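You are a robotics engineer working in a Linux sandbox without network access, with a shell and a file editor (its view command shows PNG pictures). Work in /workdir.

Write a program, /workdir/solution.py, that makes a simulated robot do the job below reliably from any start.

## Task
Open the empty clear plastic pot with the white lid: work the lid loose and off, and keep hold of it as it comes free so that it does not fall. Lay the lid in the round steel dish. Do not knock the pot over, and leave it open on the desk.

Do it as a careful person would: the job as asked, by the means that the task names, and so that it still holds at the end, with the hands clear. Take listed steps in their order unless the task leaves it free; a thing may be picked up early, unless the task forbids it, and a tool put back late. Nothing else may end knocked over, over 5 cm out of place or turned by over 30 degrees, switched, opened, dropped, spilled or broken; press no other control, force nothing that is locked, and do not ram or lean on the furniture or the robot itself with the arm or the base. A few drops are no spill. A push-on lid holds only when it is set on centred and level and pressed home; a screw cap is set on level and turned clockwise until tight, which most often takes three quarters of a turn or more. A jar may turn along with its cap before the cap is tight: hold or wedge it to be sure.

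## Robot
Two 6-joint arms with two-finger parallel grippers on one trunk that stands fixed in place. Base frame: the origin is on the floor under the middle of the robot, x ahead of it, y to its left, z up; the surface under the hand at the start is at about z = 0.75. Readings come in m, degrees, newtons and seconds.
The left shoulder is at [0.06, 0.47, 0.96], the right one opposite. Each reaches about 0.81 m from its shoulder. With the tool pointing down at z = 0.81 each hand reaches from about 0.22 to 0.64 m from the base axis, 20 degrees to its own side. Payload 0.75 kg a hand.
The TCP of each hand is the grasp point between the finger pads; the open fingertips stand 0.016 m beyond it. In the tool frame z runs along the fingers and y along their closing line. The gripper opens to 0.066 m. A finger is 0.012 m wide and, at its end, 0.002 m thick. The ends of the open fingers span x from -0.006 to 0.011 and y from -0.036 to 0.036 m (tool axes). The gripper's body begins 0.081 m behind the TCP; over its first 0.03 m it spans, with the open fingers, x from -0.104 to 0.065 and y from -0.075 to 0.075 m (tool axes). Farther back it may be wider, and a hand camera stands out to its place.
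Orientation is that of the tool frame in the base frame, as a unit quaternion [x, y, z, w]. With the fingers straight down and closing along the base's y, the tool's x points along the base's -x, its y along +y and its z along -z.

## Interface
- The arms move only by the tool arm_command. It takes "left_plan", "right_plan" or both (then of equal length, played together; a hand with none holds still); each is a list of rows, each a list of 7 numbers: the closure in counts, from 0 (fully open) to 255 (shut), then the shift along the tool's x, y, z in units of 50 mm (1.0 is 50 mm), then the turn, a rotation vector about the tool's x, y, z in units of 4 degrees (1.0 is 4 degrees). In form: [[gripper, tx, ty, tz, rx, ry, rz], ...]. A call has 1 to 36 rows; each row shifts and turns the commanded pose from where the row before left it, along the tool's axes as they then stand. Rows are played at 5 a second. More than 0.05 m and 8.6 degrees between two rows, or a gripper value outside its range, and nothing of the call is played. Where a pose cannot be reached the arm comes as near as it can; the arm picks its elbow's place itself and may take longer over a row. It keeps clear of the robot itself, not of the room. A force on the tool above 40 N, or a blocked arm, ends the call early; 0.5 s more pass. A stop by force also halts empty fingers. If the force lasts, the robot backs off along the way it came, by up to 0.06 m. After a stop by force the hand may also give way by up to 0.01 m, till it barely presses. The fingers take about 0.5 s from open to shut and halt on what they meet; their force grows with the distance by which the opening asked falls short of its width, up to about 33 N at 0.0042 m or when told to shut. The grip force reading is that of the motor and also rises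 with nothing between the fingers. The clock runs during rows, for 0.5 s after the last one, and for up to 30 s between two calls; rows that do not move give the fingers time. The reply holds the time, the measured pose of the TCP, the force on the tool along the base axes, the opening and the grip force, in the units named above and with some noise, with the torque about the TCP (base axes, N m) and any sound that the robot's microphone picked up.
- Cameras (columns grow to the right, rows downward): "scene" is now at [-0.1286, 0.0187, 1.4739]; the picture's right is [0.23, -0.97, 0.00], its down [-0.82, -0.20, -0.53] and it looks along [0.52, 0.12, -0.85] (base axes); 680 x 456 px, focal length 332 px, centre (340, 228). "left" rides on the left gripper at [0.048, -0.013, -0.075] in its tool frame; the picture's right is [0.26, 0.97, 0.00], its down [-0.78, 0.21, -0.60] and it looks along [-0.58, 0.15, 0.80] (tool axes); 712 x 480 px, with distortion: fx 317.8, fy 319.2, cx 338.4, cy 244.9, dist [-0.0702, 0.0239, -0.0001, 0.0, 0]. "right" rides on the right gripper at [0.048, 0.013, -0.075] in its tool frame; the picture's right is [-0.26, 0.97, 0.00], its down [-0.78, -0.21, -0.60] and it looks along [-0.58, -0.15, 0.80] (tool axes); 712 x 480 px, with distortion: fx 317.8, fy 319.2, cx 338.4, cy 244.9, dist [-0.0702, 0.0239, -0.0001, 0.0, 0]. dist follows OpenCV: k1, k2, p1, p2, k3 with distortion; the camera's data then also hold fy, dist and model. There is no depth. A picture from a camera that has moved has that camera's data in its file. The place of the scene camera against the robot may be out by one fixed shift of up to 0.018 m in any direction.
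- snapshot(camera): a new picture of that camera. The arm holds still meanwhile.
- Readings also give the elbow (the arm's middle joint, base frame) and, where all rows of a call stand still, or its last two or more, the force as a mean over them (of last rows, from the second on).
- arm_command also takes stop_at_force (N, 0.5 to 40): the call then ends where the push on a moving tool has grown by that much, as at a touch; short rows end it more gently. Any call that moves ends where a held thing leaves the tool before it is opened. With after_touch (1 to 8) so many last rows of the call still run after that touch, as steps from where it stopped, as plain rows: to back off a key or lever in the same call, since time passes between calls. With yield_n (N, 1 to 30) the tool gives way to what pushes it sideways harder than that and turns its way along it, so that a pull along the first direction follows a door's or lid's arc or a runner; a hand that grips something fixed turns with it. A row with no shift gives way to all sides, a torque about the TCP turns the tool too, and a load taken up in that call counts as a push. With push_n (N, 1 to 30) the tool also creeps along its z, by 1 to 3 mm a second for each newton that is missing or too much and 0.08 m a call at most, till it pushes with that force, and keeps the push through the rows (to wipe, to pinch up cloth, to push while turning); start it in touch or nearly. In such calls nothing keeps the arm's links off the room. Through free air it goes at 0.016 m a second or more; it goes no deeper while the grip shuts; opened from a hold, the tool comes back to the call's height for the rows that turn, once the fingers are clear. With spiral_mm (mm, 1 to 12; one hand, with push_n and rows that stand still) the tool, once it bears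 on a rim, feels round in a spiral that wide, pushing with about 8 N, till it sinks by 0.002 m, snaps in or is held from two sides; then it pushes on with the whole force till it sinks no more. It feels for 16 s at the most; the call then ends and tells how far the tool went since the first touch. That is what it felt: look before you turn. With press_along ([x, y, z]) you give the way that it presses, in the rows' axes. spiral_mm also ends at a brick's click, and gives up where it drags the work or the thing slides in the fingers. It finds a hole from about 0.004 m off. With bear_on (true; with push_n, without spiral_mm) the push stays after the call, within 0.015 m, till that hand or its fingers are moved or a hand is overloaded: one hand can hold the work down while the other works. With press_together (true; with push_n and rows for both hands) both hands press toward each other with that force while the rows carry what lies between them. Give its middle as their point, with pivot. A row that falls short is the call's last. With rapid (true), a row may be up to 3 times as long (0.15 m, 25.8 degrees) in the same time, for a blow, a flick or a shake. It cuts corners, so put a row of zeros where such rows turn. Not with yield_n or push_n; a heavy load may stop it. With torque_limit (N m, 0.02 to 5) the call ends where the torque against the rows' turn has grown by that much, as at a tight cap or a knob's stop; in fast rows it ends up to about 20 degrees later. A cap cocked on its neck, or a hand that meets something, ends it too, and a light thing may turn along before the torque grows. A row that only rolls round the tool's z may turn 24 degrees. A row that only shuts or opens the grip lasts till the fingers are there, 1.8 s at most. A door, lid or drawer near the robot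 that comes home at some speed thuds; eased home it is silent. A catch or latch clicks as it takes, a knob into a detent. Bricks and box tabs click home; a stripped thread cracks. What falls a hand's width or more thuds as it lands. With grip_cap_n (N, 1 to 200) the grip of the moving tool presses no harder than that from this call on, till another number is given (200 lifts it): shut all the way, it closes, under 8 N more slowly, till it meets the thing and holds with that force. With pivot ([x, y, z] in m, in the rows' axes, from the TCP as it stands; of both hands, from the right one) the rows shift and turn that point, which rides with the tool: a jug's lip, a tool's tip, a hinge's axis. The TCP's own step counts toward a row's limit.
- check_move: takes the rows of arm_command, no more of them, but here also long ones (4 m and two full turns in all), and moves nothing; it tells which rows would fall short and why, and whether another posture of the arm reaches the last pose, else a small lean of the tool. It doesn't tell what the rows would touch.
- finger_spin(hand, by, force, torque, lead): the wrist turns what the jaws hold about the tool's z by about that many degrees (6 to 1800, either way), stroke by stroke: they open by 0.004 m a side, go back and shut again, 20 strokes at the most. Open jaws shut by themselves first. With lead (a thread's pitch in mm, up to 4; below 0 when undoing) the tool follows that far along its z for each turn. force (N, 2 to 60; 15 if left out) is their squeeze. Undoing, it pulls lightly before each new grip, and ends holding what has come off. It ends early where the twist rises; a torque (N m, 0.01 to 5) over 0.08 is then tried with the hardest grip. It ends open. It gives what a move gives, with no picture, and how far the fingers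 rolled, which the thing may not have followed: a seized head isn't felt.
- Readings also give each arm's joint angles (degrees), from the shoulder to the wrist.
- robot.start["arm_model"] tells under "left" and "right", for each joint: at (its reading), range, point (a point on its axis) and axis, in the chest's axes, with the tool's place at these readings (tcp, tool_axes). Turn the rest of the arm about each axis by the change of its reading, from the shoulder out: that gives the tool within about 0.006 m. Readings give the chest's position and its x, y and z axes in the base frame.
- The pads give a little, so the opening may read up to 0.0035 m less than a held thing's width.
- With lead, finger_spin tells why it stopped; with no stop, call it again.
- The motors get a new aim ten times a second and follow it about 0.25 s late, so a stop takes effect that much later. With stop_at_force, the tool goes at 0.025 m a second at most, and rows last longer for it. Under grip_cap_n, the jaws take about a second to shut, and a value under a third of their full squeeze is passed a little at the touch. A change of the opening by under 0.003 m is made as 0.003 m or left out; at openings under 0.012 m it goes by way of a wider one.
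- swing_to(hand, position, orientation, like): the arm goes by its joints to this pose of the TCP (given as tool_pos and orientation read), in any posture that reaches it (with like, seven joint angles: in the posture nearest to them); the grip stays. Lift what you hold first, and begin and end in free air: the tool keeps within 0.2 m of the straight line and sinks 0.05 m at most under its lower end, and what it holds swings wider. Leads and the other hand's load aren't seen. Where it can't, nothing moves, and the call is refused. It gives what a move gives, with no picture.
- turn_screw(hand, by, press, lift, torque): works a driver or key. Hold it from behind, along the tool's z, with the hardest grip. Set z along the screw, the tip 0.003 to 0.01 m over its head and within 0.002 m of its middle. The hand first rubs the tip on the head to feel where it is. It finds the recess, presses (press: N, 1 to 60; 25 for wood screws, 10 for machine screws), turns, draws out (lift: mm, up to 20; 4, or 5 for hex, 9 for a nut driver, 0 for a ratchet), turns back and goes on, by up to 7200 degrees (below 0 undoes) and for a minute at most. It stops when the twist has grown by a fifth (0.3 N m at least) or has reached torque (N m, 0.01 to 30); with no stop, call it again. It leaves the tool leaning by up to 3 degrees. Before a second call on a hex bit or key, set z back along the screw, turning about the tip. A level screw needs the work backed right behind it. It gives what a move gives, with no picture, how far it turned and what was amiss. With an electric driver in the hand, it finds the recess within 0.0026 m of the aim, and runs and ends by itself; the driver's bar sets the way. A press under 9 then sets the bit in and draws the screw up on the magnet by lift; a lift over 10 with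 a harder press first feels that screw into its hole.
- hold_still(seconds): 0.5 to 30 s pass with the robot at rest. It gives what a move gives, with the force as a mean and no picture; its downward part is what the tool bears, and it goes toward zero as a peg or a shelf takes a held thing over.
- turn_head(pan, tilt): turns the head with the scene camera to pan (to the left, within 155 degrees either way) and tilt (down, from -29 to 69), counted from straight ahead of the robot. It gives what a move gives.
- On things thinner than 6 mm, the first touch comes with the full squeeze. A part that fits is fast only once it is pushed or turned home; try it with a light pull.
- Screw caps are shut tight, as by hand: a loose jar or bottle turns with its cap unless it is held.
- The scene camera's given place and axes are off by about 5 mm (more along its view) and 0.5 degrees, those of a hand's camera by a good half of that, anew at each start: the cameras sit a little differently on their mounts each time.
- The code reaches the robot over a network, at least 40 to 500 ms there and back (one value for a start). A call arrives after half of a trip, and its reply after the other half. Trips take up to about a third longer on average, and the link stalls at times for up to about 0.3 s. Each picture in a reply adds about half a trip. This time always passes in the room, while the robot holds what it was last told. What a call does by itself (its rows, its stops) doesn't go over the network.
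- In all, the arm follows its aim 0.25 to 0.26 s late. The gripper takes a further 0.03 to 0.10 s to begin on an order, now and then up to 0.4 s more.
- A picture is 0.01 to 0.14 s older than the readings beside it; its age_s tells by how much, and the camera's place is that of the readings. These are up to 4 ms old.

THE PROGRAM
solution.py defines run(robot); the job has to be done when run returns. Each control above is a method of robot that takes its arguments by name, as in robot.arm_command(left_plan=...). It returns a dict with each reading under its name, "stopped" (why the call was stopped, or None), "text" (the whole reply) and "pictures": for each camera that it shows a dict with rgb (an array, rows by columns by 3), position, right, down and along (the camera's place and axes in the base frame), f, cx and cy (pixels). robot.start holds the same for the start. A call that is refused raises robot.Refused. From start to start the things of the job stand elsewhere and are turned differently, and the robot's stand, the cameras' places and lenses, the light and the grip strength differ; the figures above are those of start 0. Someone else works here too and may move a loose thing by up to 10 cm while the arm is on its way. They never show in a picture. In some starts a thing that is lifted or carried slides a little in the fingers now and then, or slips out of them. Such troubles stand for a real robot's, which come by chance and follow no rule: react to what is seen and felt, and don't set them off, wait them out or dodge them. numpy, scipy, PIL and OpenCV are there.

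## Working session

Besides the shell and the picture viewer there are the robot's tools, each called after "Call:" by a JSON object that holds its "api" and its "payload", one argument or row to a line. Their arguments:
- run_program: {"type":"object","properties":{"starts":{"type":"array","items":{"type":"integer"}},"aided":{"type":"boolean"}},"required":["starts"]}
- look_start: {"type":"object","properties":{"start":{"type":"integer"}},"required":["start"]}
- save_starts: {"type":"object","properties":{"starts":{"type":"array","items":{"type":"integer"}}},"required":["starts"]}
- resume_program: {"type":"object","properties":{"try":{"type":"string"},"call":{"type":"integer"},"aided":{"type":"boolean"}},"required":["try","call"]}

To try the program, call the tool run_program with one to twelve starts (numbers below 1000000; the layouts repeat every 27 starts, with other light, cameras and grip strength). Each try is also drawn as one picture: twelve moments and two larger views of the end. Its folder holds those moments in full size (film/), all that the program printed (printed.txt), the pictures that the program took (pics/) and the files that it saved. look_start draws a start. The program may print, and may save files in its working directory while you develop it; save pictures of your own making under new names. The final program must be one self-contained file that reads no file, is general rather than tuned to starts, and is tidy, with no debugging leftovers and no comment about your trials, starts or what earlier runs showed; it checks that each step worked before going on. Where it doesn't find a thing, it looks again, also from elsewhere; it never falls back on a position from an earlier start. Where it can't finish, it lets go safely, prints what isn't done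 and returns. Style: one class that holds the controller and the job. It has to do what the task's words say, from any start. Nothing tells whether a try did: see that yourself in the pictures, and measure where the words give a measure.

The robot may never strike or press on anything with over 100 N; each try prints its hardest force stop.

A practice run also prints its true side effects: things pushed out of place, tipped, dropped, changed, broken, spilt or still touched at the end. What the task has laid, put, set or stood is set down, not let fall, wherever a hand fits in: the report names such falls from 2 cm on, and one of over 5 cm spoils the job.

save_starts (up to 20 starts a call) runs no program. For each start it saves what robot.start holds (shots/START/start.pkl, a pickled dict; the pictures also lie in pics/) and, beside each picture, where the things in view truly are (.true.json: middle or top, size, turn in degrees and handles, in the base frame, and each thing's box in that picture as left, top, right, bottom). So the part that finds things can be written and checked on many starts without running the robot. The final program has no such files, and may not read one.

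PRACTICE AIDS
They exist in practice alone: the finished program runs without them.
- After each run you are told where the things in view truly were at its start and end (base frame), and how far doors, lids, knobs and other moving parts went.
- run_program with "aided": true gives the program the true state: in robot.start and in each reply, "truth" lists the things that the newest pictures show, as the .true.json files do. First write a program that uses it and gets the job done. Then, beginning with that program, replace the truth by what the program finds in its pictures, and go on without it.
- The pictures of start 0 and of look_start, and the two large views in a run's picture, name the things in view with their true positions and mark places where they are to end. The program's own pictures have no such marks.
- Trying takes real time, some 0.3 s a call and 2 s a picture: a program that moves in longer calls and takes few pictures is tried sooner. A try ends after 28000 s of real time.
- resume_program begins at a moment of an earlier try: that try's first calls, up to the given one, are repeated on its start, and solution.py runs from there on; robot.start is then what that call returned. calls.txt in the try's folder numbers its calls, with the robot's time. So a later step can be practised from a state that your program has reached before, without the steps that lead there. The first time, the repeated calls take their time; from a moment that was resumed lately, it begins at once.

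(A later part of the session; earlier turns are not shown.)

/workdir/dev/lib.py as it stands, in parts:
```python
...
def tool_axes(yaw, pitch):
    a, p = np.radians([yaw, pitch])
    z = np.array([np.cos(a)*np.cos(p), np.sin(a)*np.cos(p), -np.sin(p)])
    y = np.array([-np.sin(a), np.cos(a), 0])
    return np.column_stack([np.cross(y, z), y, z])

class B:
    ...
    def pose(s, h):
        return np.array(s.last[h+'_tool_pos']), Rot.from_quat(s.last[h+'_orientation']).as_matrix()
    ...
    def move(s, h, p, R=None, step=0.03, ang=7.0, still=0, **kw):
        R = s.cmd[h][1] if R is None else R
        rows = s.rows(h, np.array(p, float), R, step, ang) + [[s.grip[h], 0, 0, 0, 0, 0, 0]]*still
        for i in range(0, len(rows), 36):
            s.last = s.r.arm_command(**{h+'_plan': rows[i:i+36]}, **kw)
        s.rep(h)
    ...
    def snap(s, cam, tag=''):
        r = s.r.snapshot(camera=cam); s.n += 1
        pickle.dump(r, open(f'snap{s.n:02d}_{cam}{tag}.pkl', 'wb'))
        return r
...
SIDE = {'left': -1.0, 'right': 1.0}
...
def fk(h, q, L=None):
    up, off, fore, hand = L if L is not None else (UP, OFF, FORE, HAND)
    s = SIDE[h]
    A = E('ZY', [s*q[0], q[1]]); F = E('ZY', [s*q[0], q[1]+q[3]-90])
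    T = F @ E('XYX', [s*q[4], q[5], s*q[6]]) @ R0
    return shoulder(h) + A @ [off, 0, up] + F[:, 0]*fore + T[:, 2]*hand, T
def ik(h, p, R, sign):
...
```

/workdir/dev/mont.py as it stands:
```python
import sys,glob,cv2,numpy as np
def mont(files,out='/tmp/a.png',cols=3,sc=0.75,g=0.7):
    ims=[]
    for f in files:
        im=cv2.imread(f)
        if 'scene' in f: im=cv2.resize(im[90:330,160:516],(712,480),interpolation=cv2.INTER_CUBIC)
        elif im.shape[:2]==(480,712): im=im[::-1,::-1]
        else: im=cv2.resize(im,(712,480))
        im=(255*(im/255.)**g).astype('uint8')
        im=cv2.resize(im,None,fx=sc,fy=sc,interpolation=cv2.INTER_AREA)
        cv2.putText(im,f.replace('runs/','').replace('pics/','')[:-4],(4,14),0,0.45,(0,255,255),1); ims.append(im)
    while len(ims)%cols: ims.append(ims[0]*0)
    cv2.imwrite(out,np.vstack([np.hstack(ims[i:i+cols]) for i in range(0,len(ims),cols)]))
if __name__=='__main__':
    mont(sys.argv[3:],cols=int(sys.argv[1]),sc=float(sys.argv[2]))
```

Call:
{"api": "run_program", "payload": {
  "starts": [1],
  "aided": true
}}

```text
start 1: the program crashed; ended at 0 s after 1 calls; force stops 0; side effects: none; picture: runs/005_start1/film.png
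truly, at the start (base frame, m): cotton bud pot middle [0.424, 0.022, 0.791], turned 53.0 degrees; dish top [0.477, -0.154, 0.764], turned -145.0 degrees; bud pot lid middle [0.424, 0.022, 0.831], turned 53.0 degrees; steel parts dish middle [0.477, -0.154, 0.771], turned -145.0 degrees; dust brush middle [0.592, 0.186, 0.755], turned -79.0 degrees; unscrew key middle [0.619, -0.003, 0.77], slid to -0.0 (shut 0.0, open 0.002); tighten key middle [0.615, -0.024, 0.77], slid to -0.0 (shut 0.0, open 0.002); electric screwdriver middle [0.621, 0.009, 0.759], turned -99.0 degrees; screwdriver bit middle [0.607, -0.077, 0.759], turned to 0.0 degrees (shut 0.0, open 360.0); paste spreader middle [0.675, 0.17, 0.754], turned -106.0 degrees; red solid state drive middle [0.65, -0.165, 0.753], turned 104.0 degrees; spare memory module middle [0.655, 0.29, 0.752], turned -109.0 degrees
truly, at the end (base frame, m): cotton bud pot middle [0.424, 0.022, 0.791], turned 53.0 degrees; dish top [0.477, -0.154, 0.764], turned -145.0 degrees; bud pot lid middle [0.424, 0.022, 0.831], turned 53.0 degrees; steel parts dish middle [0.477, -0.154, 0.771], turned -145.0 degrees; dust brush middle [0.592, 0.186, 0.755], turned -79.0 degrees; unscrew key middle [0.619, -0.003, 0.77], slid to -0.0 (shut 0.0, open 0.002); tighten key middle [0.615, -0.024, 0.77], slid to -0.0 (shut 0.0, open 0.002); electric screwdriver middle [0.621, 0.009, 0.759], turned -99.0 degrees; screwdriver bit middle [0.607, -0.077, 0.759], turned to 0.0 degrees (shut 0.0, open 360.0); paste spreader middle [0.675, 0.17, 0.754], turned -106.0 degrees; red solid state drive middle [0.65, -0.165, 0.753], turned 104.0 degrees; spare memory module middle [0.655, 0.29, 0.752], turned -109.0 degrees
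truly, parts that move: unscrew key slides from 0 (shut) to 2 (open) mm: -0 at the start, -0 to -0 on the way, -0 at the end; tighten key slides from 0 (shut) to 2 (open) mm: -0 at the start, -0 to -0 on the way, -0 at the end; screwdriver bit turns from 0 (shut) to 360 (open) degrees: 0 at the start, 0 to 0 on the way, 0 at the end
Traceback (most recent call last):
  File "solution.py", line 83, in run
    b.swing('left', [0.45, 0.55, 1.15], tool_axes(20, -20), -1)
    ~~~~~~~^^^^^^^^^^^^^^^^^^^^^^^^^^^^^^^^^^^^^^^^^^^^^^^^^^^^
  File "solution.py", line 72, in _swing
    s.last = s.r.swing_to(hand=h, position=p.tolist(), orientation=Rot.from_matrix(R).as_quat().tolist(), like=q.tolist())
             ~~~~~~~~~~~~^^^^^^^^^^^^^^^^^^^^^^^^^^^^^^^^^^^^^^^^^^^^^^^^^^^^^^^^^^^^^^^^^^^^^^^^^^^^^^^^^^^^^^^^^^^^^^^^^
Refused: it found no way there; nothing moved
```

```bash
cd /workdir; python3 dev/mont.py 4 0.65 $(ls runs/005_start1/pics/*.png | tail -n +4)
```

```text
Traceback (most recent call last):
  File "/workdir/dev/mont.py", line 15, in <module>
    mont(sys.argv[3:],cols=int(sys.argv[1]),sc=float(sys.argv[2]))
    ~~~~^^^^^^^^^^^^^^^^^^^^^^^^^^^^^^^^^^^^^^^^^^^^^^^^^^^^^^^^^^
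  File "/workdir/dev/mont.py", line 13, in mont
    cv2.imwrite(out,np.vstack([np.hstack(ims[i:i+cols]) for i in range(0,len(ims),cols)]))
                    ~~~~~~~~~^^^^^^^^^^^^^^^^^^^^^^^^^^^^^^^^^^^^^^^^^^^^^^^^^^^^^^^^^^^^
ValueError: need at least one array to concatenate
```

View /tmp/a.png

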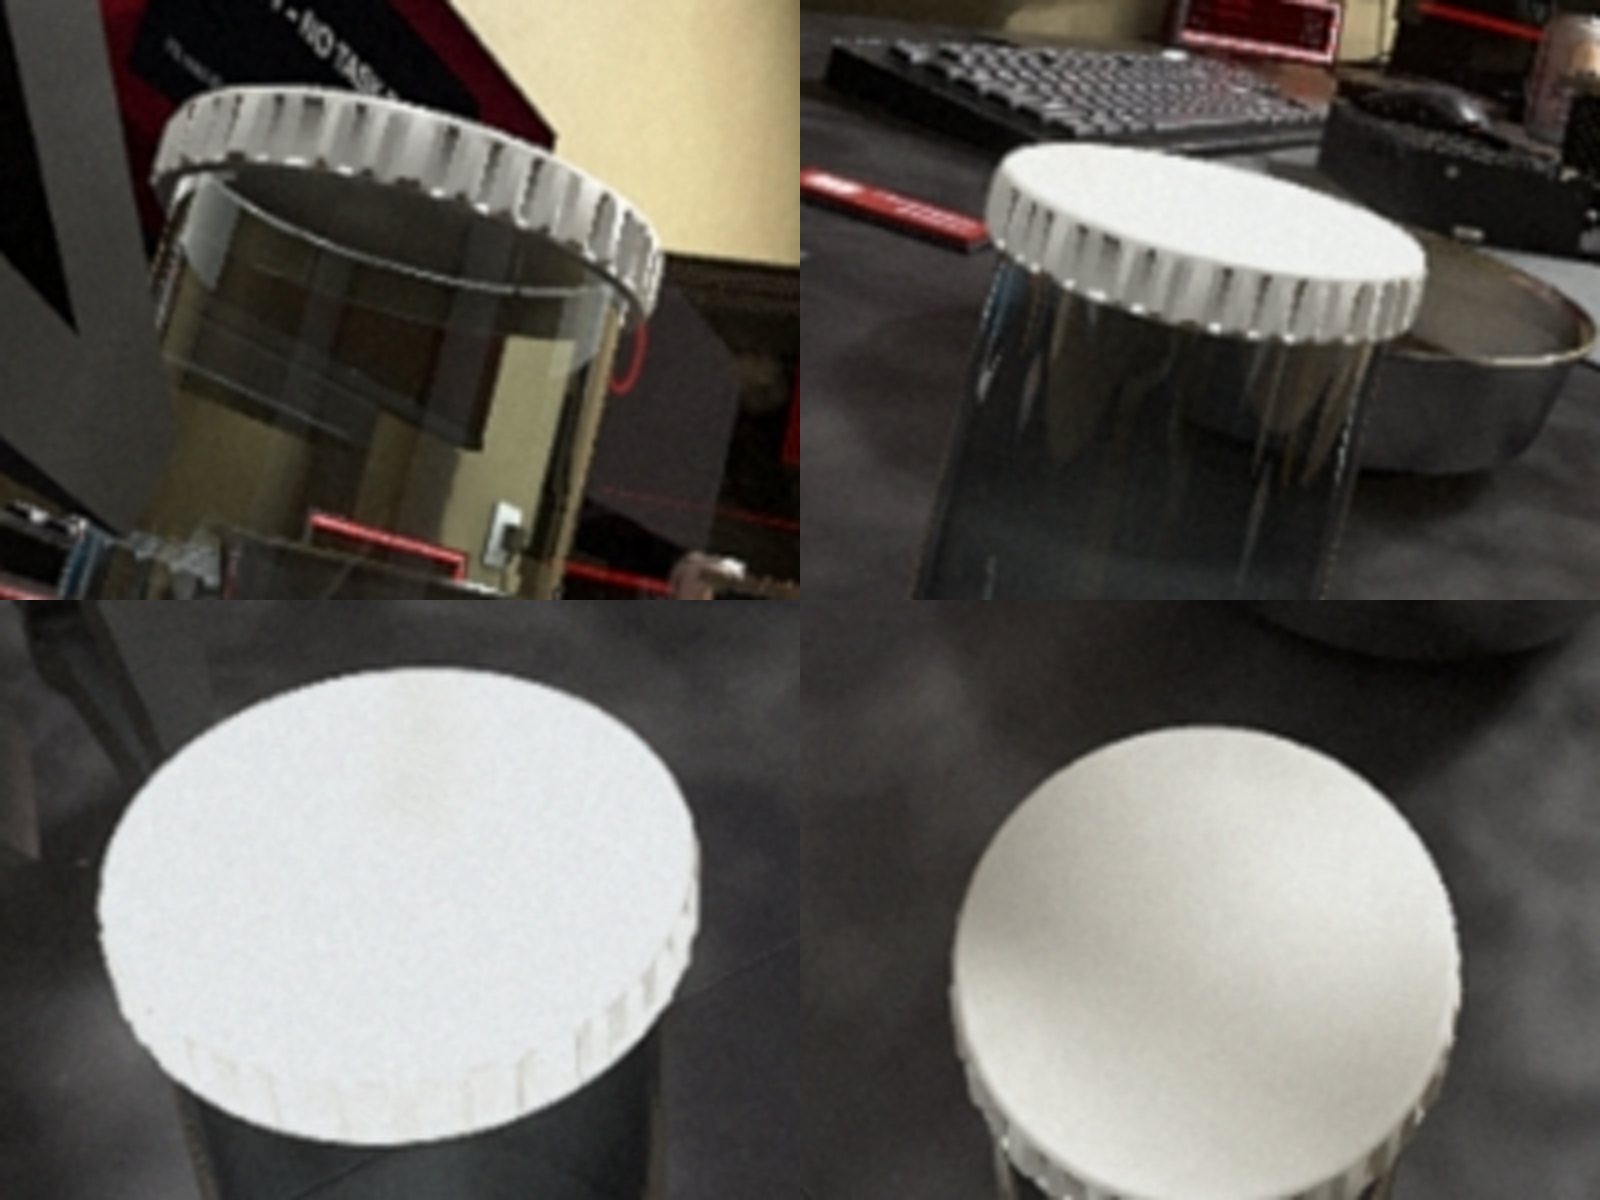

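```bash
cd /workdir; cat > dev/e3.py <<'EOF'
def run(robot):
    b = B(robot)
    b.move('left', [0.6, 0.4, 1.15], tool_axes(-8, 60))
    b.move('left', [0.6, 0.8, 1.2], tool_axes(30, 25))
    b.move('right', [0.3, 0.1, 1.2], tool_axes(68, 25))
    for g in (0, 64, 128, 192, 255, 0):
        b.last = robot.arm_command(left_plan=[[g,0,0,0,0,0,0]]*2, right_plan=[[g,0,0,0,0,0,0]]*2)
        print(g, b.last['left_opening'], b.last['right_opening'], b.last['left_grip_force'])
        b.snap('left'); b.snap('right')
EOF
cat dev/lib.py dev/e3.py > solution.py
```

```text
(no output)
```

Call:
{"api": "run_program", "payload": {
  "starts": [1],
  "aided": true
}}

```text
start 1: the program ran to its end; ended at 24 s after 21 calls; force stops 0; side effects: none; picture: runs/006_start1/film.png
truly, at the start (base frame, m): cotton bud pot middle [0.424, 0.022, 0.791], turned 53.0 degrees; dish top [0.477, -0.154, 0.764], turned -145.0 degrees; bud pot lid middle [0.424, 0.022, 0.831], turned 53.0 degrees; steel parts dish middle [0.477, -0.154, 0.771], turned -145.0 degrees; dust brush middle [0.592, 0.186, 0.755], turned -79.0 degrees; unscrew key middle [0.619, -0.003, 0.77], slid to -0.0 (shut 0.0, open 0.002); tighten key middle [0.615, -0.024, 0.77], slid to -0.0 (shut 0.0, open 0.002); electric screwdriver middle [0.621, 0.009, 0.759], turned -99.0 degrees; screwdriver bit middle [0.607, -0.077, 0.759], turned to 0.0 degrees (shut 0.0, open 360.0); paste spreader middle [0.675, 0.17, 0.754], turned -106.0 degrees; red solid state drive middle [0.65, -0.165, 0.753], turned 104.0 degrees; spare memory module middle [0.655, 0.29, 0.752], turned -109.0 degrees
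truly, at the end (base frame, m): cotton bud pot middle [0.424, 0.022, 0.791], turned 53.0 degrees; dish top [0.477, -0.154, 0.764], turned -145.0 degrees; bud pot lid middle [0.424, 0.022, 0.831], turned 53.0 degrees; scale tare key middle [0.608, 0.748, 0.774], slid to -0.0 (shut 0.0, open 0.002); scale pan middle [0.712, 0.81, 0.779], slid to -0.0 (shut 0.0, open 0.004); parcel scale middle [0.69, 0.81, 0.761], turned -90.0 degrees
truly, parts that move: unscrew key slides from 0 (shut) to 2 (open) mm: -0 at the start, -0 to -0 on the way, -0 at the end; tighten key slides from 0 (shut) to 2 (open) mm: -0 at the start, -0 to -0 on the way, -0 at the end; screwdriver bit turns from 0 (shut) to 360 (open) degrees: 0 at the start, 0 to 0 on the way, 0 at the end; scale pan slides from 0 (shut) to 4 (open) mm: -0 at the start, -0 to -0 on the way, -0 at the end; scale tare key slides from 0 (shut) to 2 (open) mm: -0 at the start, -0 to -0 on the way, -0 at the end
 left t 3.7 p [0.5982 0.4008 1.1481] err [-1.8  0.8 -1.9] F [-23.0, 2.2, -15.0] op 0.0659 0.0 q [ 6.9 20.9 49.1  1.1 80.6 -0.5] dq [-0.35 -0.16  0.57  0.72  0.18  0.21]  
 left t 7.2 p [0.5965 0.8033 1.1888] err [ -3.5   3.3 -11.2] F [-18.0, -12.7, -10.4] op 0.0659 0.0 q [-32.9  20.1  59.    5.4  37.9  -4.6] dq [-0.9   0.15  1.04  2.39  0.76 -1.35]  
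 right t 10.8 p [0.2985 0.0948 1.201 ] err [-1.5 -5.2  1. ] F [-6.4, -16.6, -9.5] op 0.0659 0.1 q [67.  15.6 64.1  0.5 35.9 -1.2] dq [ 0.18 -0.85  0.86 -1.35  0.58  0.81]  
0 0.0659 0.0659 0.1
64 0.049 0.049 0.1
128 0.033 0.033 0.1
192 0.016 0.016 0.0
255 0.0 0.0 26.0
0 0.0659 0.0659 0.1
```

```bash
cd /workdir; python3 dev/mont.py 4 0.65 $(ls runs/006_start1/pics/*.png | tail -n +4)
```

```text
(no output)
```

View /tmp/a.png

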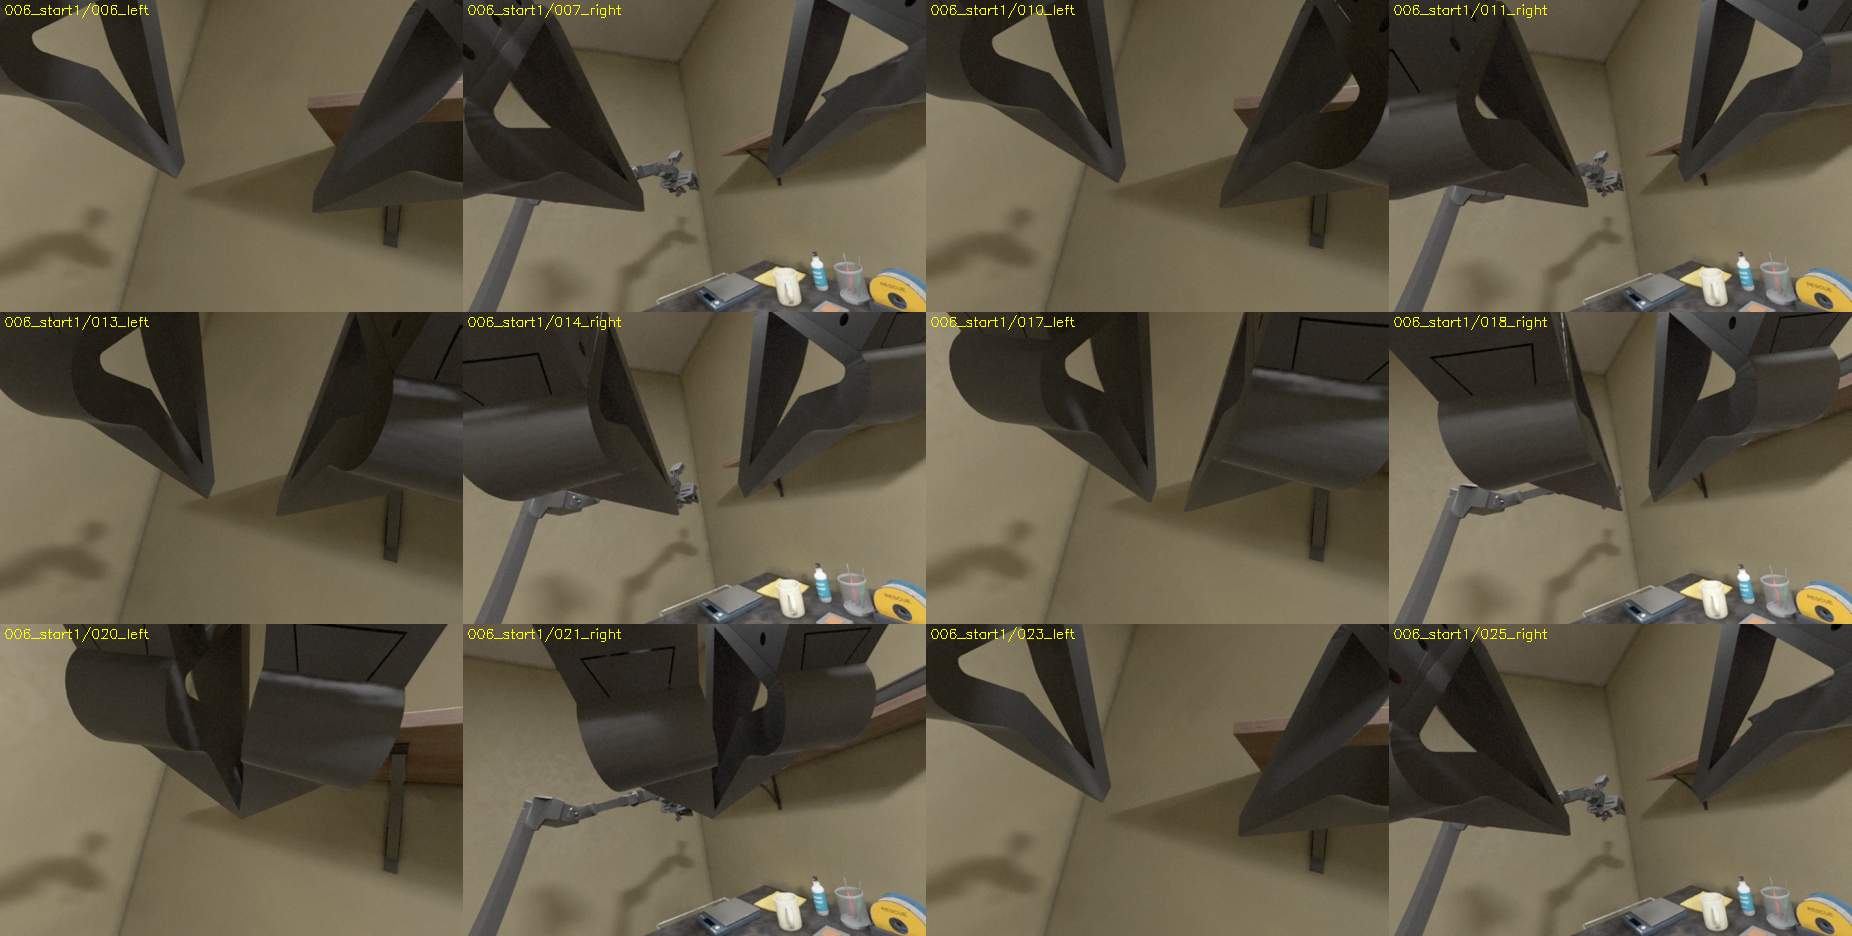

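```bash
cd /workdir; cat > dev/vis.py <<'EOF'
from scipy.optimize import least_squares
from scipy.ndimage import map_coordinates, gaussian_filter1d
def project(cam, pts):
    d = pts - cam['position']
    z = np.maximum(d @ cam['along'], 1e-3); x = d @ cam['right'] / z; y = d @ cam['down'] / z
    k1, k2, p1, p2, k3 = cam.get('dist', (0,)*5)
    r2 = x*x + y*y; g = 1 + r2*(k1 + r2*(k2 + r2*k3))
    u = x*g + 2*p1*x*y + p2*(r2 + 2*x*x); v = y*g + p1*(r2 + 2*y*y) + 2*p2*x*y
    return np.stack([cam['cx'] + cam['f']*u, cam['cy'] + cam.get('fy', cam['f'])*v], -1)
def ray(cam, uv):
    K = np.array([[cam['f'], 0, cam['cx']], [0, cam.get('fy', cam['f']), cam['cy']], [0, 0, 1]])
    x, y = cv2.undistortPoints(np.array([[uv]], float), K, np.array(cam.get('dist', (0.,)*5), float))[0, 0]
    d = cam['along'] + x*cam['right'] + y*cam['down']; return d/np.linalg.norm(d)
def sample(img, uv):
    return map_coordinates(img, [uv[..., 1], uv[..., 0]], order=1, mode='nearest')
def toolcam(cam, p, R):
    c = dict(cam); c['position'] = R.T @ (cam['position'] - p)
    for k in ('right', 'down', 'along'): c[k] = R.T @ cam[k]
    return c
EOF
cat > /tmp/t.py <<'EOF'
exec(open('dev/lib.py').read()); exec(open('dev/vis.py').read())
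NOM={}
for h in SIDE:
    cs=[]
    for i in range(27):
        s=pickle.load(open(f'shots/{i}/start.pkl','rb'))
        cs.append(toolcam(s['pictures'][h],np.array(s[h+'_tool_pos']),Rot.from_quat(s[h+'_orientation']).as_matrix()))
    c=dict(cs[0]); del c['rgb']
    for k in ('position','right','down','along'):
        c[k]=np.mean([x[k] for x in cs],0); print(h,k,c[k],np.std([x[k] for x in cs],0))
    NOM[h]=c
pickle.dump(NOM,open('dev/nom.pkl','wb'))
M=np.array([[-0.012,0.0,-0.03],[-0.005,0.0,0.016],[0.005,0.0,0.016],[0.005,0.002,0.016],[0.013,0.012,-0.01]])
out=[]
for h,f in (('left','006_left'),('right','007_right')):
    im=cv2.imread(f'runs/006_start1/pics/{f}.png'); im=(255*(im/255.)**.6).astype('uint8'); im=cv2.resize(im,None,fx=3,fy=3)
    for s in (1,-1):
        uv=project(NOM[h],(M+[0,0.033,0])*[1,s,1])
        cv2.polylines(im,[((uv+.5)*3).astype('int32')],False,(0,255,0))
    out.append(im[300:1100,300:1800])
cv2.imwrite('/tmp/a.png',np.vstack(out))
EOF
python3 /tmp/t.py
```

```text
left position [ 0.0482 -0.0127 -0.0748] [0.0003 0.0002 0.0002]
left right [0.2561 0.9666 0.0001] [0.0011 0.0003 0.001 ]
left down [-0.7758  0.2056 -0.5966] [0.0007 0.001  0.0011]
left along [-0.5767  0.1528  0.8025] [0.0011 0.0011 0.0008]
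right position [ 0.0482  0.0126 -0.0749] [0.0004 0.0003 0.0001]
right right [-0.2557  0.9668  0.0006] [0.001  0.0003 0.001 ]
right down [-0.776  -0.2049 -0.5965] [0.0008 0.001  0.0009]
right along [-0.5766 -0.153   0.8026] [0.0009 0.0008 0.0007]
```

View /tmp/a.png

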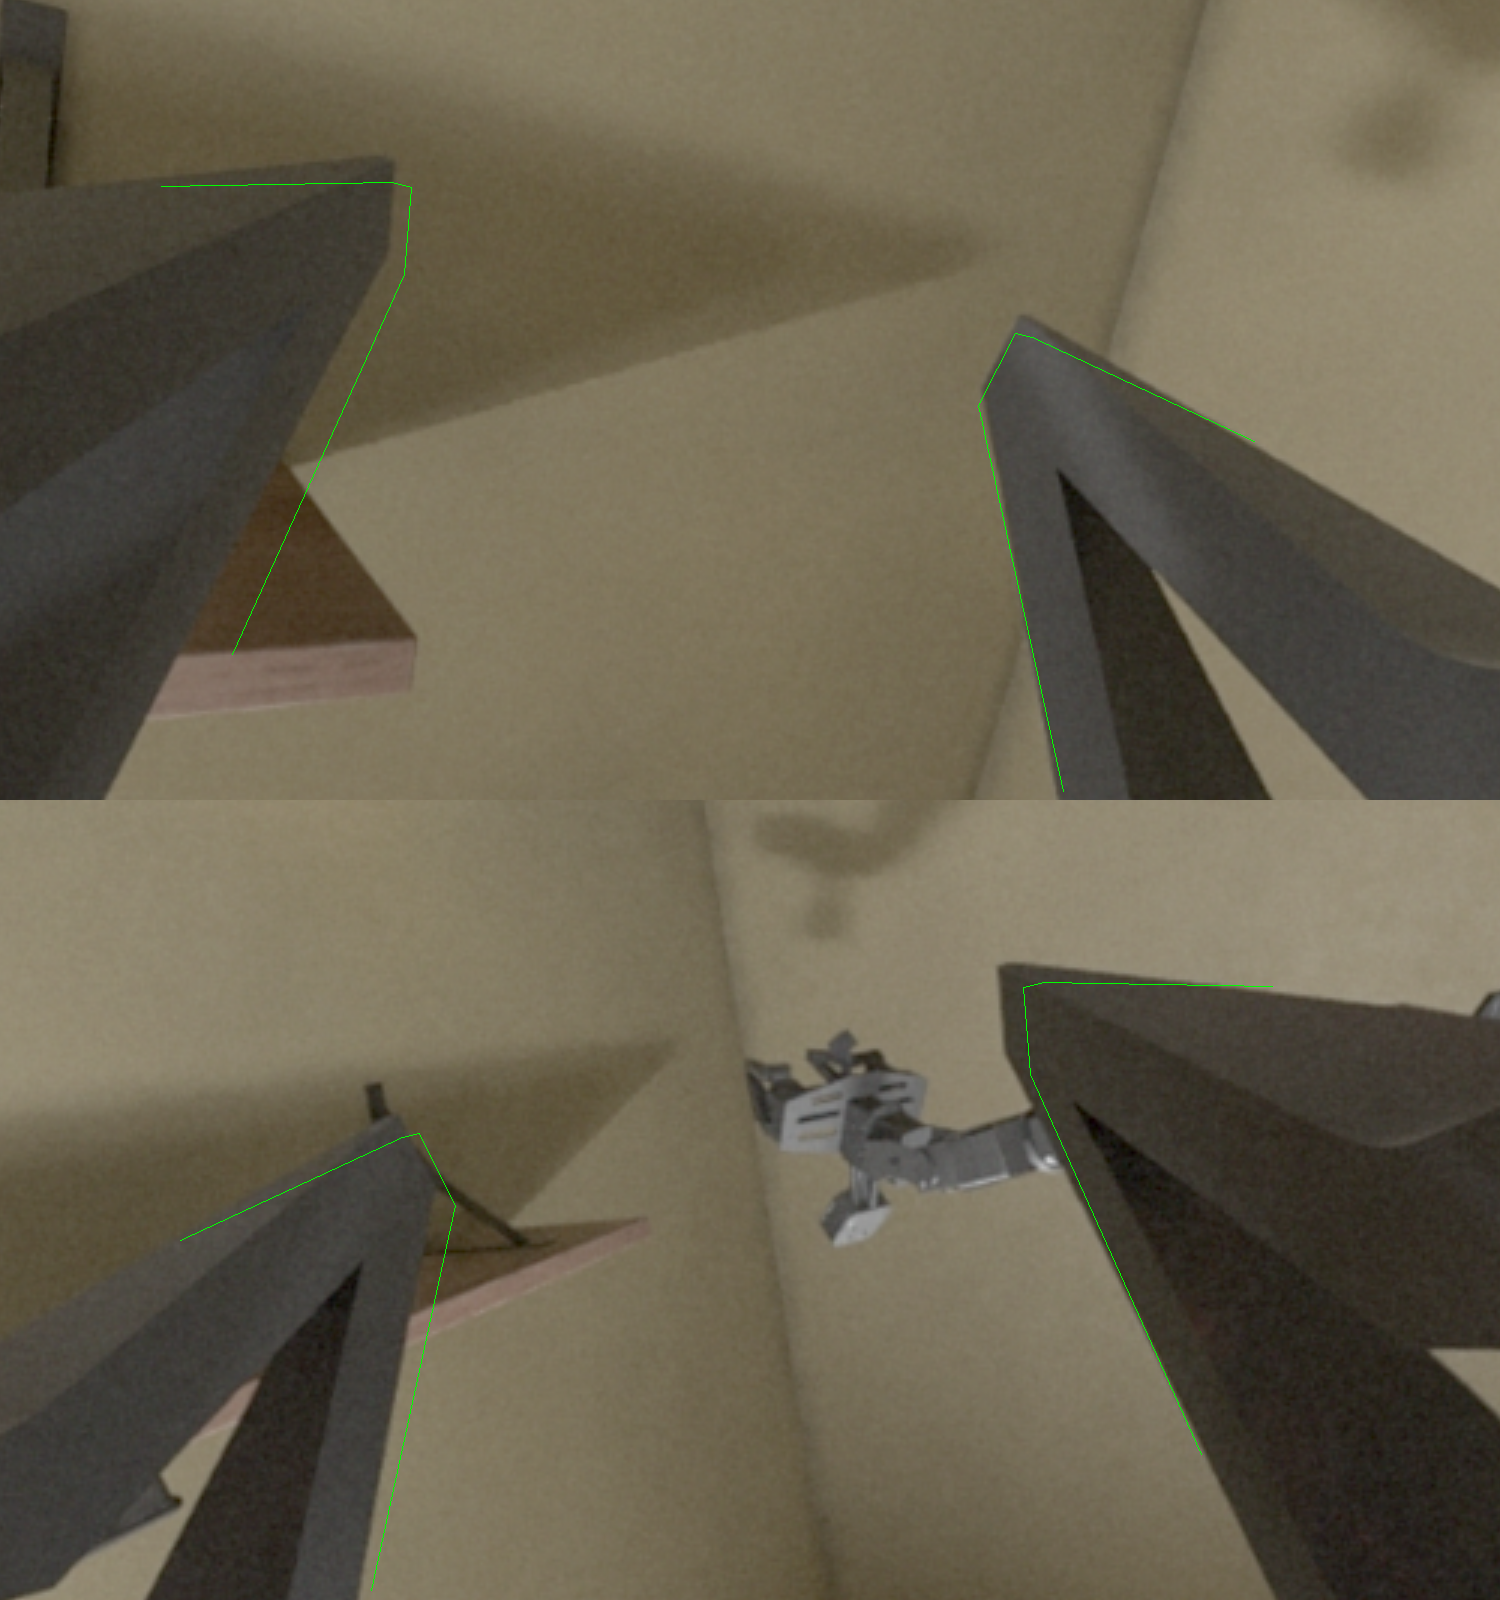

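```bash
cd /workdir; cat > /tmp/t.py <<'EOF'
exec(open('dev/lib.py').read()); exec(open('dev/vis.py').read())
NOM=pickle.load(open('dev/nom.pkl','rb'))
M0=np.array([[-0.012,0.001,-0.03],[-0.004,0.001,0.016],[0.007,0.001,0.016],[0.0135,0.013,-0.01]])
data=[]
for h,fs in (('left',['006','010','013','017']),('right',['007','011','014','018'])):
    for f,o in zip(fs,(0.0659,0.049,0.033,0.016)):
        im=cv2.imread(f'runs/006_start1/pics/{f}_{h}.png').astype('float32')
        data.append((h,o,cv2.GaussianBlur(im.mean(2),(0,0),0.8)))
def shifted(c,x):
    c=dict(c); c['position']=c['position']+x[:3]
    if len(x)>3:
        Q=Rot.from_rotvec(x[3:6]).as_matrix()
        for k in ('right','down','along'): c[k]=Q@c[k]
    return c
def edges(c,M,o):
    P=[];N=[]
    for s in (1,-1):
        Q=(M+[0,o/2,0])*[1,s,1]
        for a,b,n in zip(Q[:-1],Q[1:],(20,8,16)):
            t=np.linspace(0.12,0.88,n)[:,None]
            uv=project(c,a+(b-a)*t); d=uv[-1]-uv[0]; d/=np.linalg.norm(d)
            P.append(uv);N.append(np.tile([d[1]*s,-d[0]*s],(n,1)))
    return np.vstack(P),np.vstack(N)
x=np.zeros(24)
def un(x): return M0+x[:12].reshape(4,3),{'left':shifted(NOM['left'],x[12:18]),'right':shifted(NOM['right'],x[18:])}
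for rng in (14,8,4,3):
    M,C=un(x); T=[]
    for h,o,g in data:
        P,N=edges(C[h],M,o); s=np.arange(-rng,rng+.01,.25)
        pr=sample(g,P[:,None]+N[:,None]*s[:,None]); d=gaussian_filter1d(pr,3,order=1,axis=1)
        T.append((P+N*s[d.argmax(1)][:,None],N))
    def res(x):
        M,C=un(x)
        r=[((edges(C[h],M,o)[0]-t)*n).sum(1) for (h,o,g),(t,n) in zip(data,T)]
        return np.concatenate(r+[x[[2,11]]*1e4,x[12:15]*300,x[18:21]*300,x[15:18]*150,x[21:]*150])
    r=least_squares(res,x,loss='soft_l1',f_scale=0.5,x_scale=0.001); x=r.x
    print(np.median(np.abs(r.fun)))
M,C=un(x); print(M*1000,x[12:15]*1000,np.degrees(x[15:18]),x[18:21]*1000,np.degrees(x[21:]))
import itertools
for h in SIDE:
    out=[]
    for i in range(27):
        im=pickle.load(open(f'shots/{i}/start.pkl','rb'))['pictures'][h]['rgb'].astype('float32')
        g=np.sqrt(cv2.GaussianBlur(im.mean(2),(0,0),1.0)+5)
        def score(o):
            P,N=edges(shifted(NOM[h],o),M,0.066)
            return np.minimum(np.abs(sample(g,P+N*1.5)-sample(g,P-N*1.5)),1.0).mean()
        best=np.zeros(3)
        for st,k in ((0.001,4),(0.0003,3)):
            cand=[best+np.array(d)*st for d in itertools.product(range(-k,k+1),repeat=3)]
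            sc=[score(o) for o in cand]; best=cand[int(np.argmax(sc))]
        out.append([*best*1000,max(sc)])
    out=np.array(out); print(h); print(out.T.round(1)); print(np.median(out,0),out.std(0))
EOF
python3 /tmp/t.py
```

```text
0.28493876841464305
0.17894878918510626
0.15654516389902925
0.21793536174767922
[[-18.8804   4.5976 -30.0002]
 [ -2.174   -0.15    15.9155]
 [  7.9649   0.1554  16.7945]
 [ 12.5672  13.8353  -9.9999]] [-0.7104  0.7142  1.8542] [-0.2459  0.0795 -0.3086] [ 0.7104  1.5321 -1.5534] [-0.2906 -0.0764  0.0016]
left
[[ 2.  -0.6 -3.6 -0.3  1.3  4.3  4.  -0.3 -1.7 -2.  -0.7 -2.3  0.7 -0.7 -0.7 -2.3 -2.3  0.  -3.  -3.  -3.3  0.3 -1.7 -2.7 -4.3 -4.6  1. ]
 [-2.3  1.6  2.3  1.3 -1.   0.7  0.6 -2.   3.4  1.7  1.   0.  -1.7  0.3  3.   0.7  3.7 -0.4  0.3 -2.   0.   2.  -1.3 -0.7 -0.6  2.7  1.7]
 [-3.9  1.9  3.9  4.3  3.4 -2.3  4.3  1.6 -1.6  3.   0.1  4.9 -0.1  0.   1.4  1.6  0.9 -1.7  4.9 -1.4  4.9  0.1  1.1 -0.3  4.9  3.9  3.7]
 [ 0.9  0.9  0.9  0.9  0.9  0.9  0.6  0.8  0.8  0.8  0.9  0.9  0.7  0.9  0.9  0.9  0.8  0.8  0.9  0.8  0.9  0.9  1.   0.8  0.7  0.7  0.8]]
[-0.7     0.6     1.6     0.8563] [2.2128 1.6659 2.497  0.0802]
right
[[ 0.   0.7 -2.3 -2.7  1.3  3.3 -2.  -4.6 -2.7  3.3 -0.3  2.7 -0.7 -2.3  1.7 -0.7  1.  -3.7 -4.  -4.9 -0.7  2.7 -1.3 -0.7 -1.   1.   0.6]
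 [ 2.   2.  -2.3 -0.7  1.   4.   4.3 -0.6  1.7 -4.6  1.   3.3 -1.   1.7  0.7 -0.6 -1.7  0.3 -0.6  0.   4.  -1.3  0.3 -1.7  0.  -1.3  2. ]
 [ 1.6 -2.1  1.9  2.7 -4.9 -3.9  0.3 -2.1 -0.6  1.9 -1.1 -4.9  2.7  1.9 -2.1  4.3 -4.9  3.   3.3  1.1 -4.6  1.6 -2.  -0.9 -0.3  1.  -4.9]
 [ 0.8  0.9  0.9  0.7  0.9  0.8  0.7  0.7  0.9  0.6  0.9  0.8  0.8  0.9  0.8  0.9  0.8  0.7  0.9  0.8  0.6  0.9  0.9  0.9  0.8  0.9  0.8]]
[-0.7     0.3    -0.3     0.8403] [2.299  2.0617 2.8414 0.0776]
```

```bash
cd /workdir; python3 - <<'EOF'
s=open('/tmp/t.py').read()
s=s.replace("(0.0659,0.049,0.033,0.016)","(0.0659,0.0493,0.0329)").replace("(14,8,4,3)","(14,8,4,3,3,3)").split("import itertools")[0]
s+='''
out=[]
for h,f,o in (('left','006_left',.0659),('right','007_right',.0659),('left','020_left',0),('right','021_right',0)):
    im=cv2.imread(f'runs/006_start1/pics/{f}.png'); im=(255*(im/255.)**.6).astype('uint8'); im=cv2.resize(im,None,fx=2,fy=2)
    for s in (1,-1):
        uv=project(C[h],(M+[0,o/2,0])*[1,s,1])
        cv2.polylines(im,[((uv+.5)*2).astype('int32')],False,(0,255,0))
    out.append(im[200:800,250:1150])
cv2.imwrite('/tmp/a.png',np.vstack([np.hstack(out[:2]),np.hstack(out[2:])]))
'''
exec(s)
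EOF
```

```text
0.43114199847452866
0.3567949272230295
0.30999480022419995
0.2876836177879984
0.24934803161765823
0.24992597421775675
[[-18.8955   4.598  -30.    ]
 [ -2.2195  -0.1625  15.9406]
 [  7.8575   0.208   16.8395]
 [ 12.6684  13.5193 -10.    ]] [-0.6553  0.7255  1.7571] [-0.2112  0.0405 -0.3183] [ 0.6553  1.7832 -1.6842] [-0.1953 -0.0399  0.0846]
```

View /tmp/a.png

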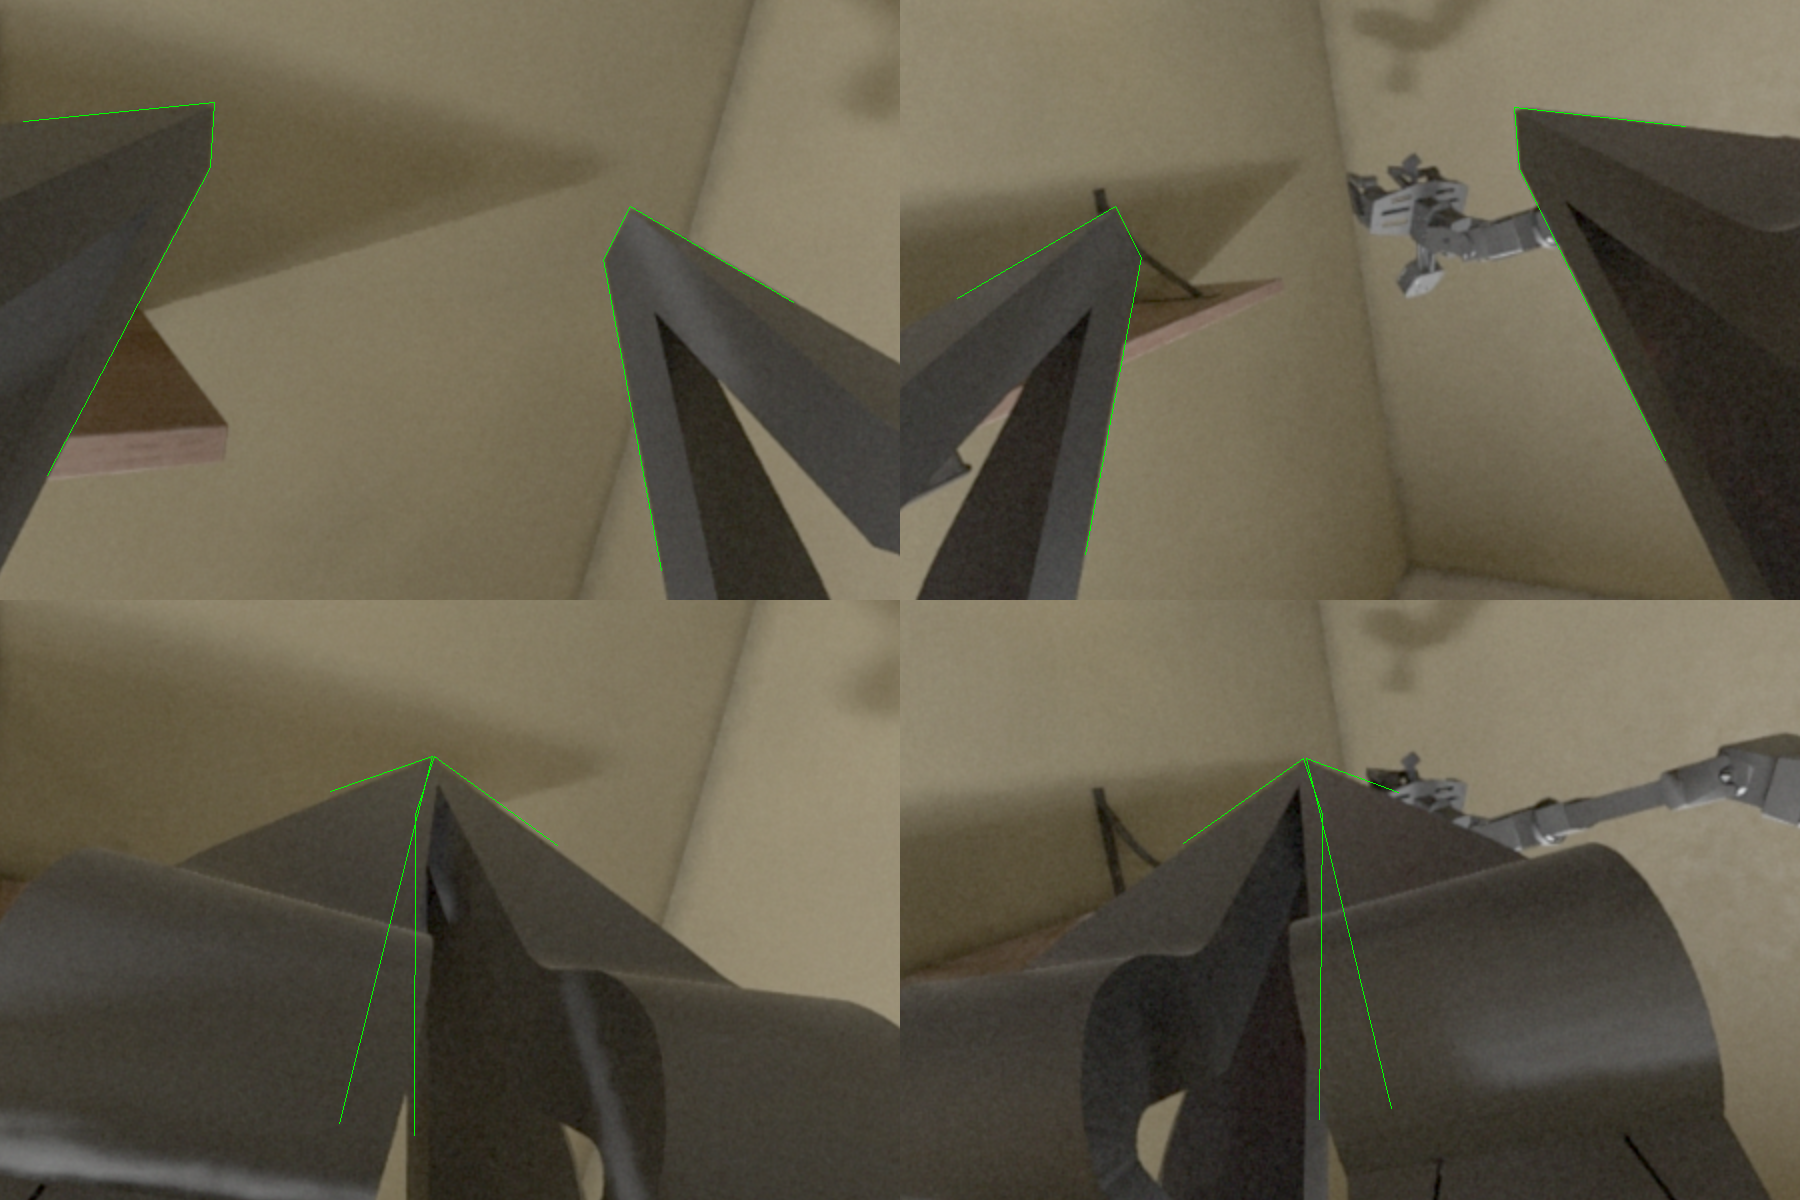

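```bash
cd /workdir; cat > dev/e4.py <<'EOF'
def run(robot):
    b = B(robot)
    b.rep = lambda *a: None
    b.move('left', [0.4, 0.3, 1.0], tool_axes(-50, 70))
    b.move('right', [0.40, 0.03, 0.92], tool_axes(75, 60))
    h = 'right'
    qc = ik(h, *b.cmd[h], 1); log = []
    d = np.array([0.08, 0.25, 0, 0.2, 0.12, 0.15, 0.15])
    for sg in [-1]*22+[1]*22+[-1]*18:
        qc = qc + sg*d
        b.move(h, *fk(h, qc), still=1)
        log.append((qc, ik(h, *b.pose(h), 1), b.last[h+'_contact_force']))
    pickle.dump(log, open('log.pkl', 'wb'))
EOF
cat dev/lib.py dev/e4.py > solution.py
```

```text
(no output)
```

Call:
{"api": "run_program", "payload": {
  "starts": [23,5],
  "aided": true
}}

```text
start 23: the program ran to its end; ended at 76 s after 64 calls; force stops 0; side effects: none; picture: runs/007_start23/film.png
truly, at the start (base frame, m): cotton bud pot middle [0.522, 0.036, 0.791], turned 164.0 degrees; dish top [0.439, -0.141, 0.764], turned 178.0 degrees; steel parts dish middle [0.439, -0.141, 0.771], turned 178.0 degrees; bud pot lid middle [0.522, 0.036, 0.831], turned 164.0 degrees
truly, at the end (base frame, m): cotton bud pot middle [0.522, 0.036, 0.791], turned 164.0 degrees; dish top [0.439, -0.141, 0.764], turned 178.0 degrees; bud pot lid middle [0.522, 0.036, 0.831], turned 164.0 degrees; steel parts dish middle [0.439, -0.141, 0.771], turned 178.0 degrees; tighten key middle [0.615, 0.026, 0.77], slid to -0.0 (shut 0.0, open 0.002); unscrew key middle [0.619, 0.047, 0.77], slid to -0.0 (shut 0.0, open 0.002); screwdriver bit middle [0.607, -0.027, 0.759], turned to 0.0 degrees (shut 0.0, open 360.0); electric screwdriver middle [0.621, 0.059, 0.759], turned -99.0 degrees; dust brush middle [0.592, 0.236, 0.755], turned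 -79.0 degrees; red solid state drive middle [0.65, -0.115, 0.753], turned 104.0 degrees; returned memory module middle [0.635, 0.405, 0.752], turned -76.0 degrees; spare memory module middle [0.655, 0.34, 0.752], turned -109.0 degrees; paste spreader middle [0.675, 0.22, 0.754], turned -106.0 degrees; test key middle [0.773, 0.17, 0.786], slid to -0.0 (shut 0.0, open 0.002); drive dock middle [0.8, -0.06, 0.765], turned -90.0 degrees; control key middle [0.685, -0.266, 0.77], slid to -0.0 (shut 0.0, open 0.003)
truly, parts that move: unscrew key slides from 0 (shut) to 2 (open) mm: -0 at the start, -0 to -0 on the way, -0 at the end; tighten key slides from 0 (shut) to 2 (open) mm: -0 at the start, -0 to -0 on the way, -0 at the end; test key slides from 0 (shut) to 2 (open) mm: -0 at the start, -0 to -0 on the way, -0 at the end; screwdriver bit turns from 0 (shut) to 360 (open) degrees: 0 at the start, 0 to 0 on the way, 0 at the end; control key slides from 0 (shut) to 3 (open) mm: -0 at the start, -0 to -0 on the way, -0 at the end

start 5: the program ran to its end; ended at 71 s after 64 calls; force stops 0; side effects: none; picture: runs/007_start5/film.png
truly, at the start (base frame, m): cotton bud pot middle [0.429, 0.119, 0.791], turned 85.0 degrees; dish top [0.487, -0.103, 0.764], turned -159.0 degrees; bud pot lid middle [0.429, 0.119, 0.831], turned 85.0 degrees; steel parts dish middle [0.487, -0.103, 0.771], turned -159.0 degrees; dust brush middle [0.592, 0.186, 0.755], turned -79.0 degrees; unscrew key middle [0.619, -0.003, 0.77], slid to -0.0 (shut 0.0, open 0.002); electric screwdriver middle [0.621, 0.009, 0.759], turned -99.0 degrees; tighten key middle [0.615, -0.024, 0.77], slid to -0.0 (shut 0.0, open 0.002)
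truly, at the end (base frame, m): cotton bud pot middle [0.429, 0.119, 0.791], turned 85.0 degrees; dish top [0.487, -0.103, 0.764], turned -159.0 degrees; bud pot lid middle [0.429, 0.119, 0.831], turned 85.0 degrees; steel parts dish middle [0.487, -0.103, 0.771], turned -159.0 degrees; unscrew key middle [0.619, -0.003, 0.77], slid to -0.0 (shut 0.0, open 0.002); electric screwdriver middle [0.621, 0.009, 0.759], turned -99.0 degrees; dust brush middle [0.592, 0.186, 0.755], turned -79.0 degrees; returned memory module middle [0.635, 0.355, 0.752], turned -76.0 degrees; spare memory module middle [0.655, 0.29, 0.752], turned -109.0 degrees; paste spreader middle [0.675, 0.17, 0.754], turned -106.0 degrees; red solid state drive middle [0.65, -0.165, 0.753], turned 104.0 degrees; test key middle [0.773, 0.12, 0.786], slid to -0.0 (shut 0.0, open 0.002); memory tester middle [0.8, 0.15, 0.77], turned -90.0 degrees; drive dock middle [0.8, -0.11, 0.765], turned -90.0 degrees
truly, parts that move: unscrew key slides from 0 (shut) to 2 (open) mm: -0 at the start, -0 to -0 on the way, -0 at the end; tighten key slides from 0 (shut) to 2 (open) mm: -0 at the start, -0 to -0 on the way, -0 at the end; screwdriver bit turns from 0 (shut) to 360 (open) degrees: 0 at the start, 0 to 0 on the way, 0 at the end; test key slides from 0 (shut) to 2 (open) mm: -0 at the start, -0 to -0 on the way, -0 at the end
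```

```bash
cd /workdir; python3 - <<'EOF'
import pickle,numpy as np,cv2
im=np.full((700,1800,3),255,'uint8')
for r,s in enumerate((23,5)):
    L=pickle.load(open(f'runs/007_start{s}/log.pkl','rb'))
    qc=np.array([l[0] for l in L]);q=np.array([l[1] for l in L])
    for c,j in enumerate((0,1,3,4,5,6)):
        m=qc[:,j].mean(); sc=260/np.ptp(qc[:,j])
        P=np.stack([(qc[:,j]-m)*sc+150+300*c,-(q[:,j]-m)*sc+175+350*r],1).astype('int32')
        cv2.line(im,(300*c+20,350*r+305),(300*c+280,350*r+45),(200,200,200))
        cv2.polylines(im,[P],False,(255,0,0))
        for p in P: cv2.circle(im,tuple(map(int,p)),2,(0,0,255),-1)
        d=q[:,j]-qc[:,j]
        cv2.putText(im,f'j{j} {d.min():.2f} {d.max():.2f} rng {np.ptp(qc[:,j]):.1f}',(300*c+10,350*r+20),0,.5,(0,0,0))
cv2.imwrite('/tmp/a.png',im)
EOF
```

```text
(no output)
```

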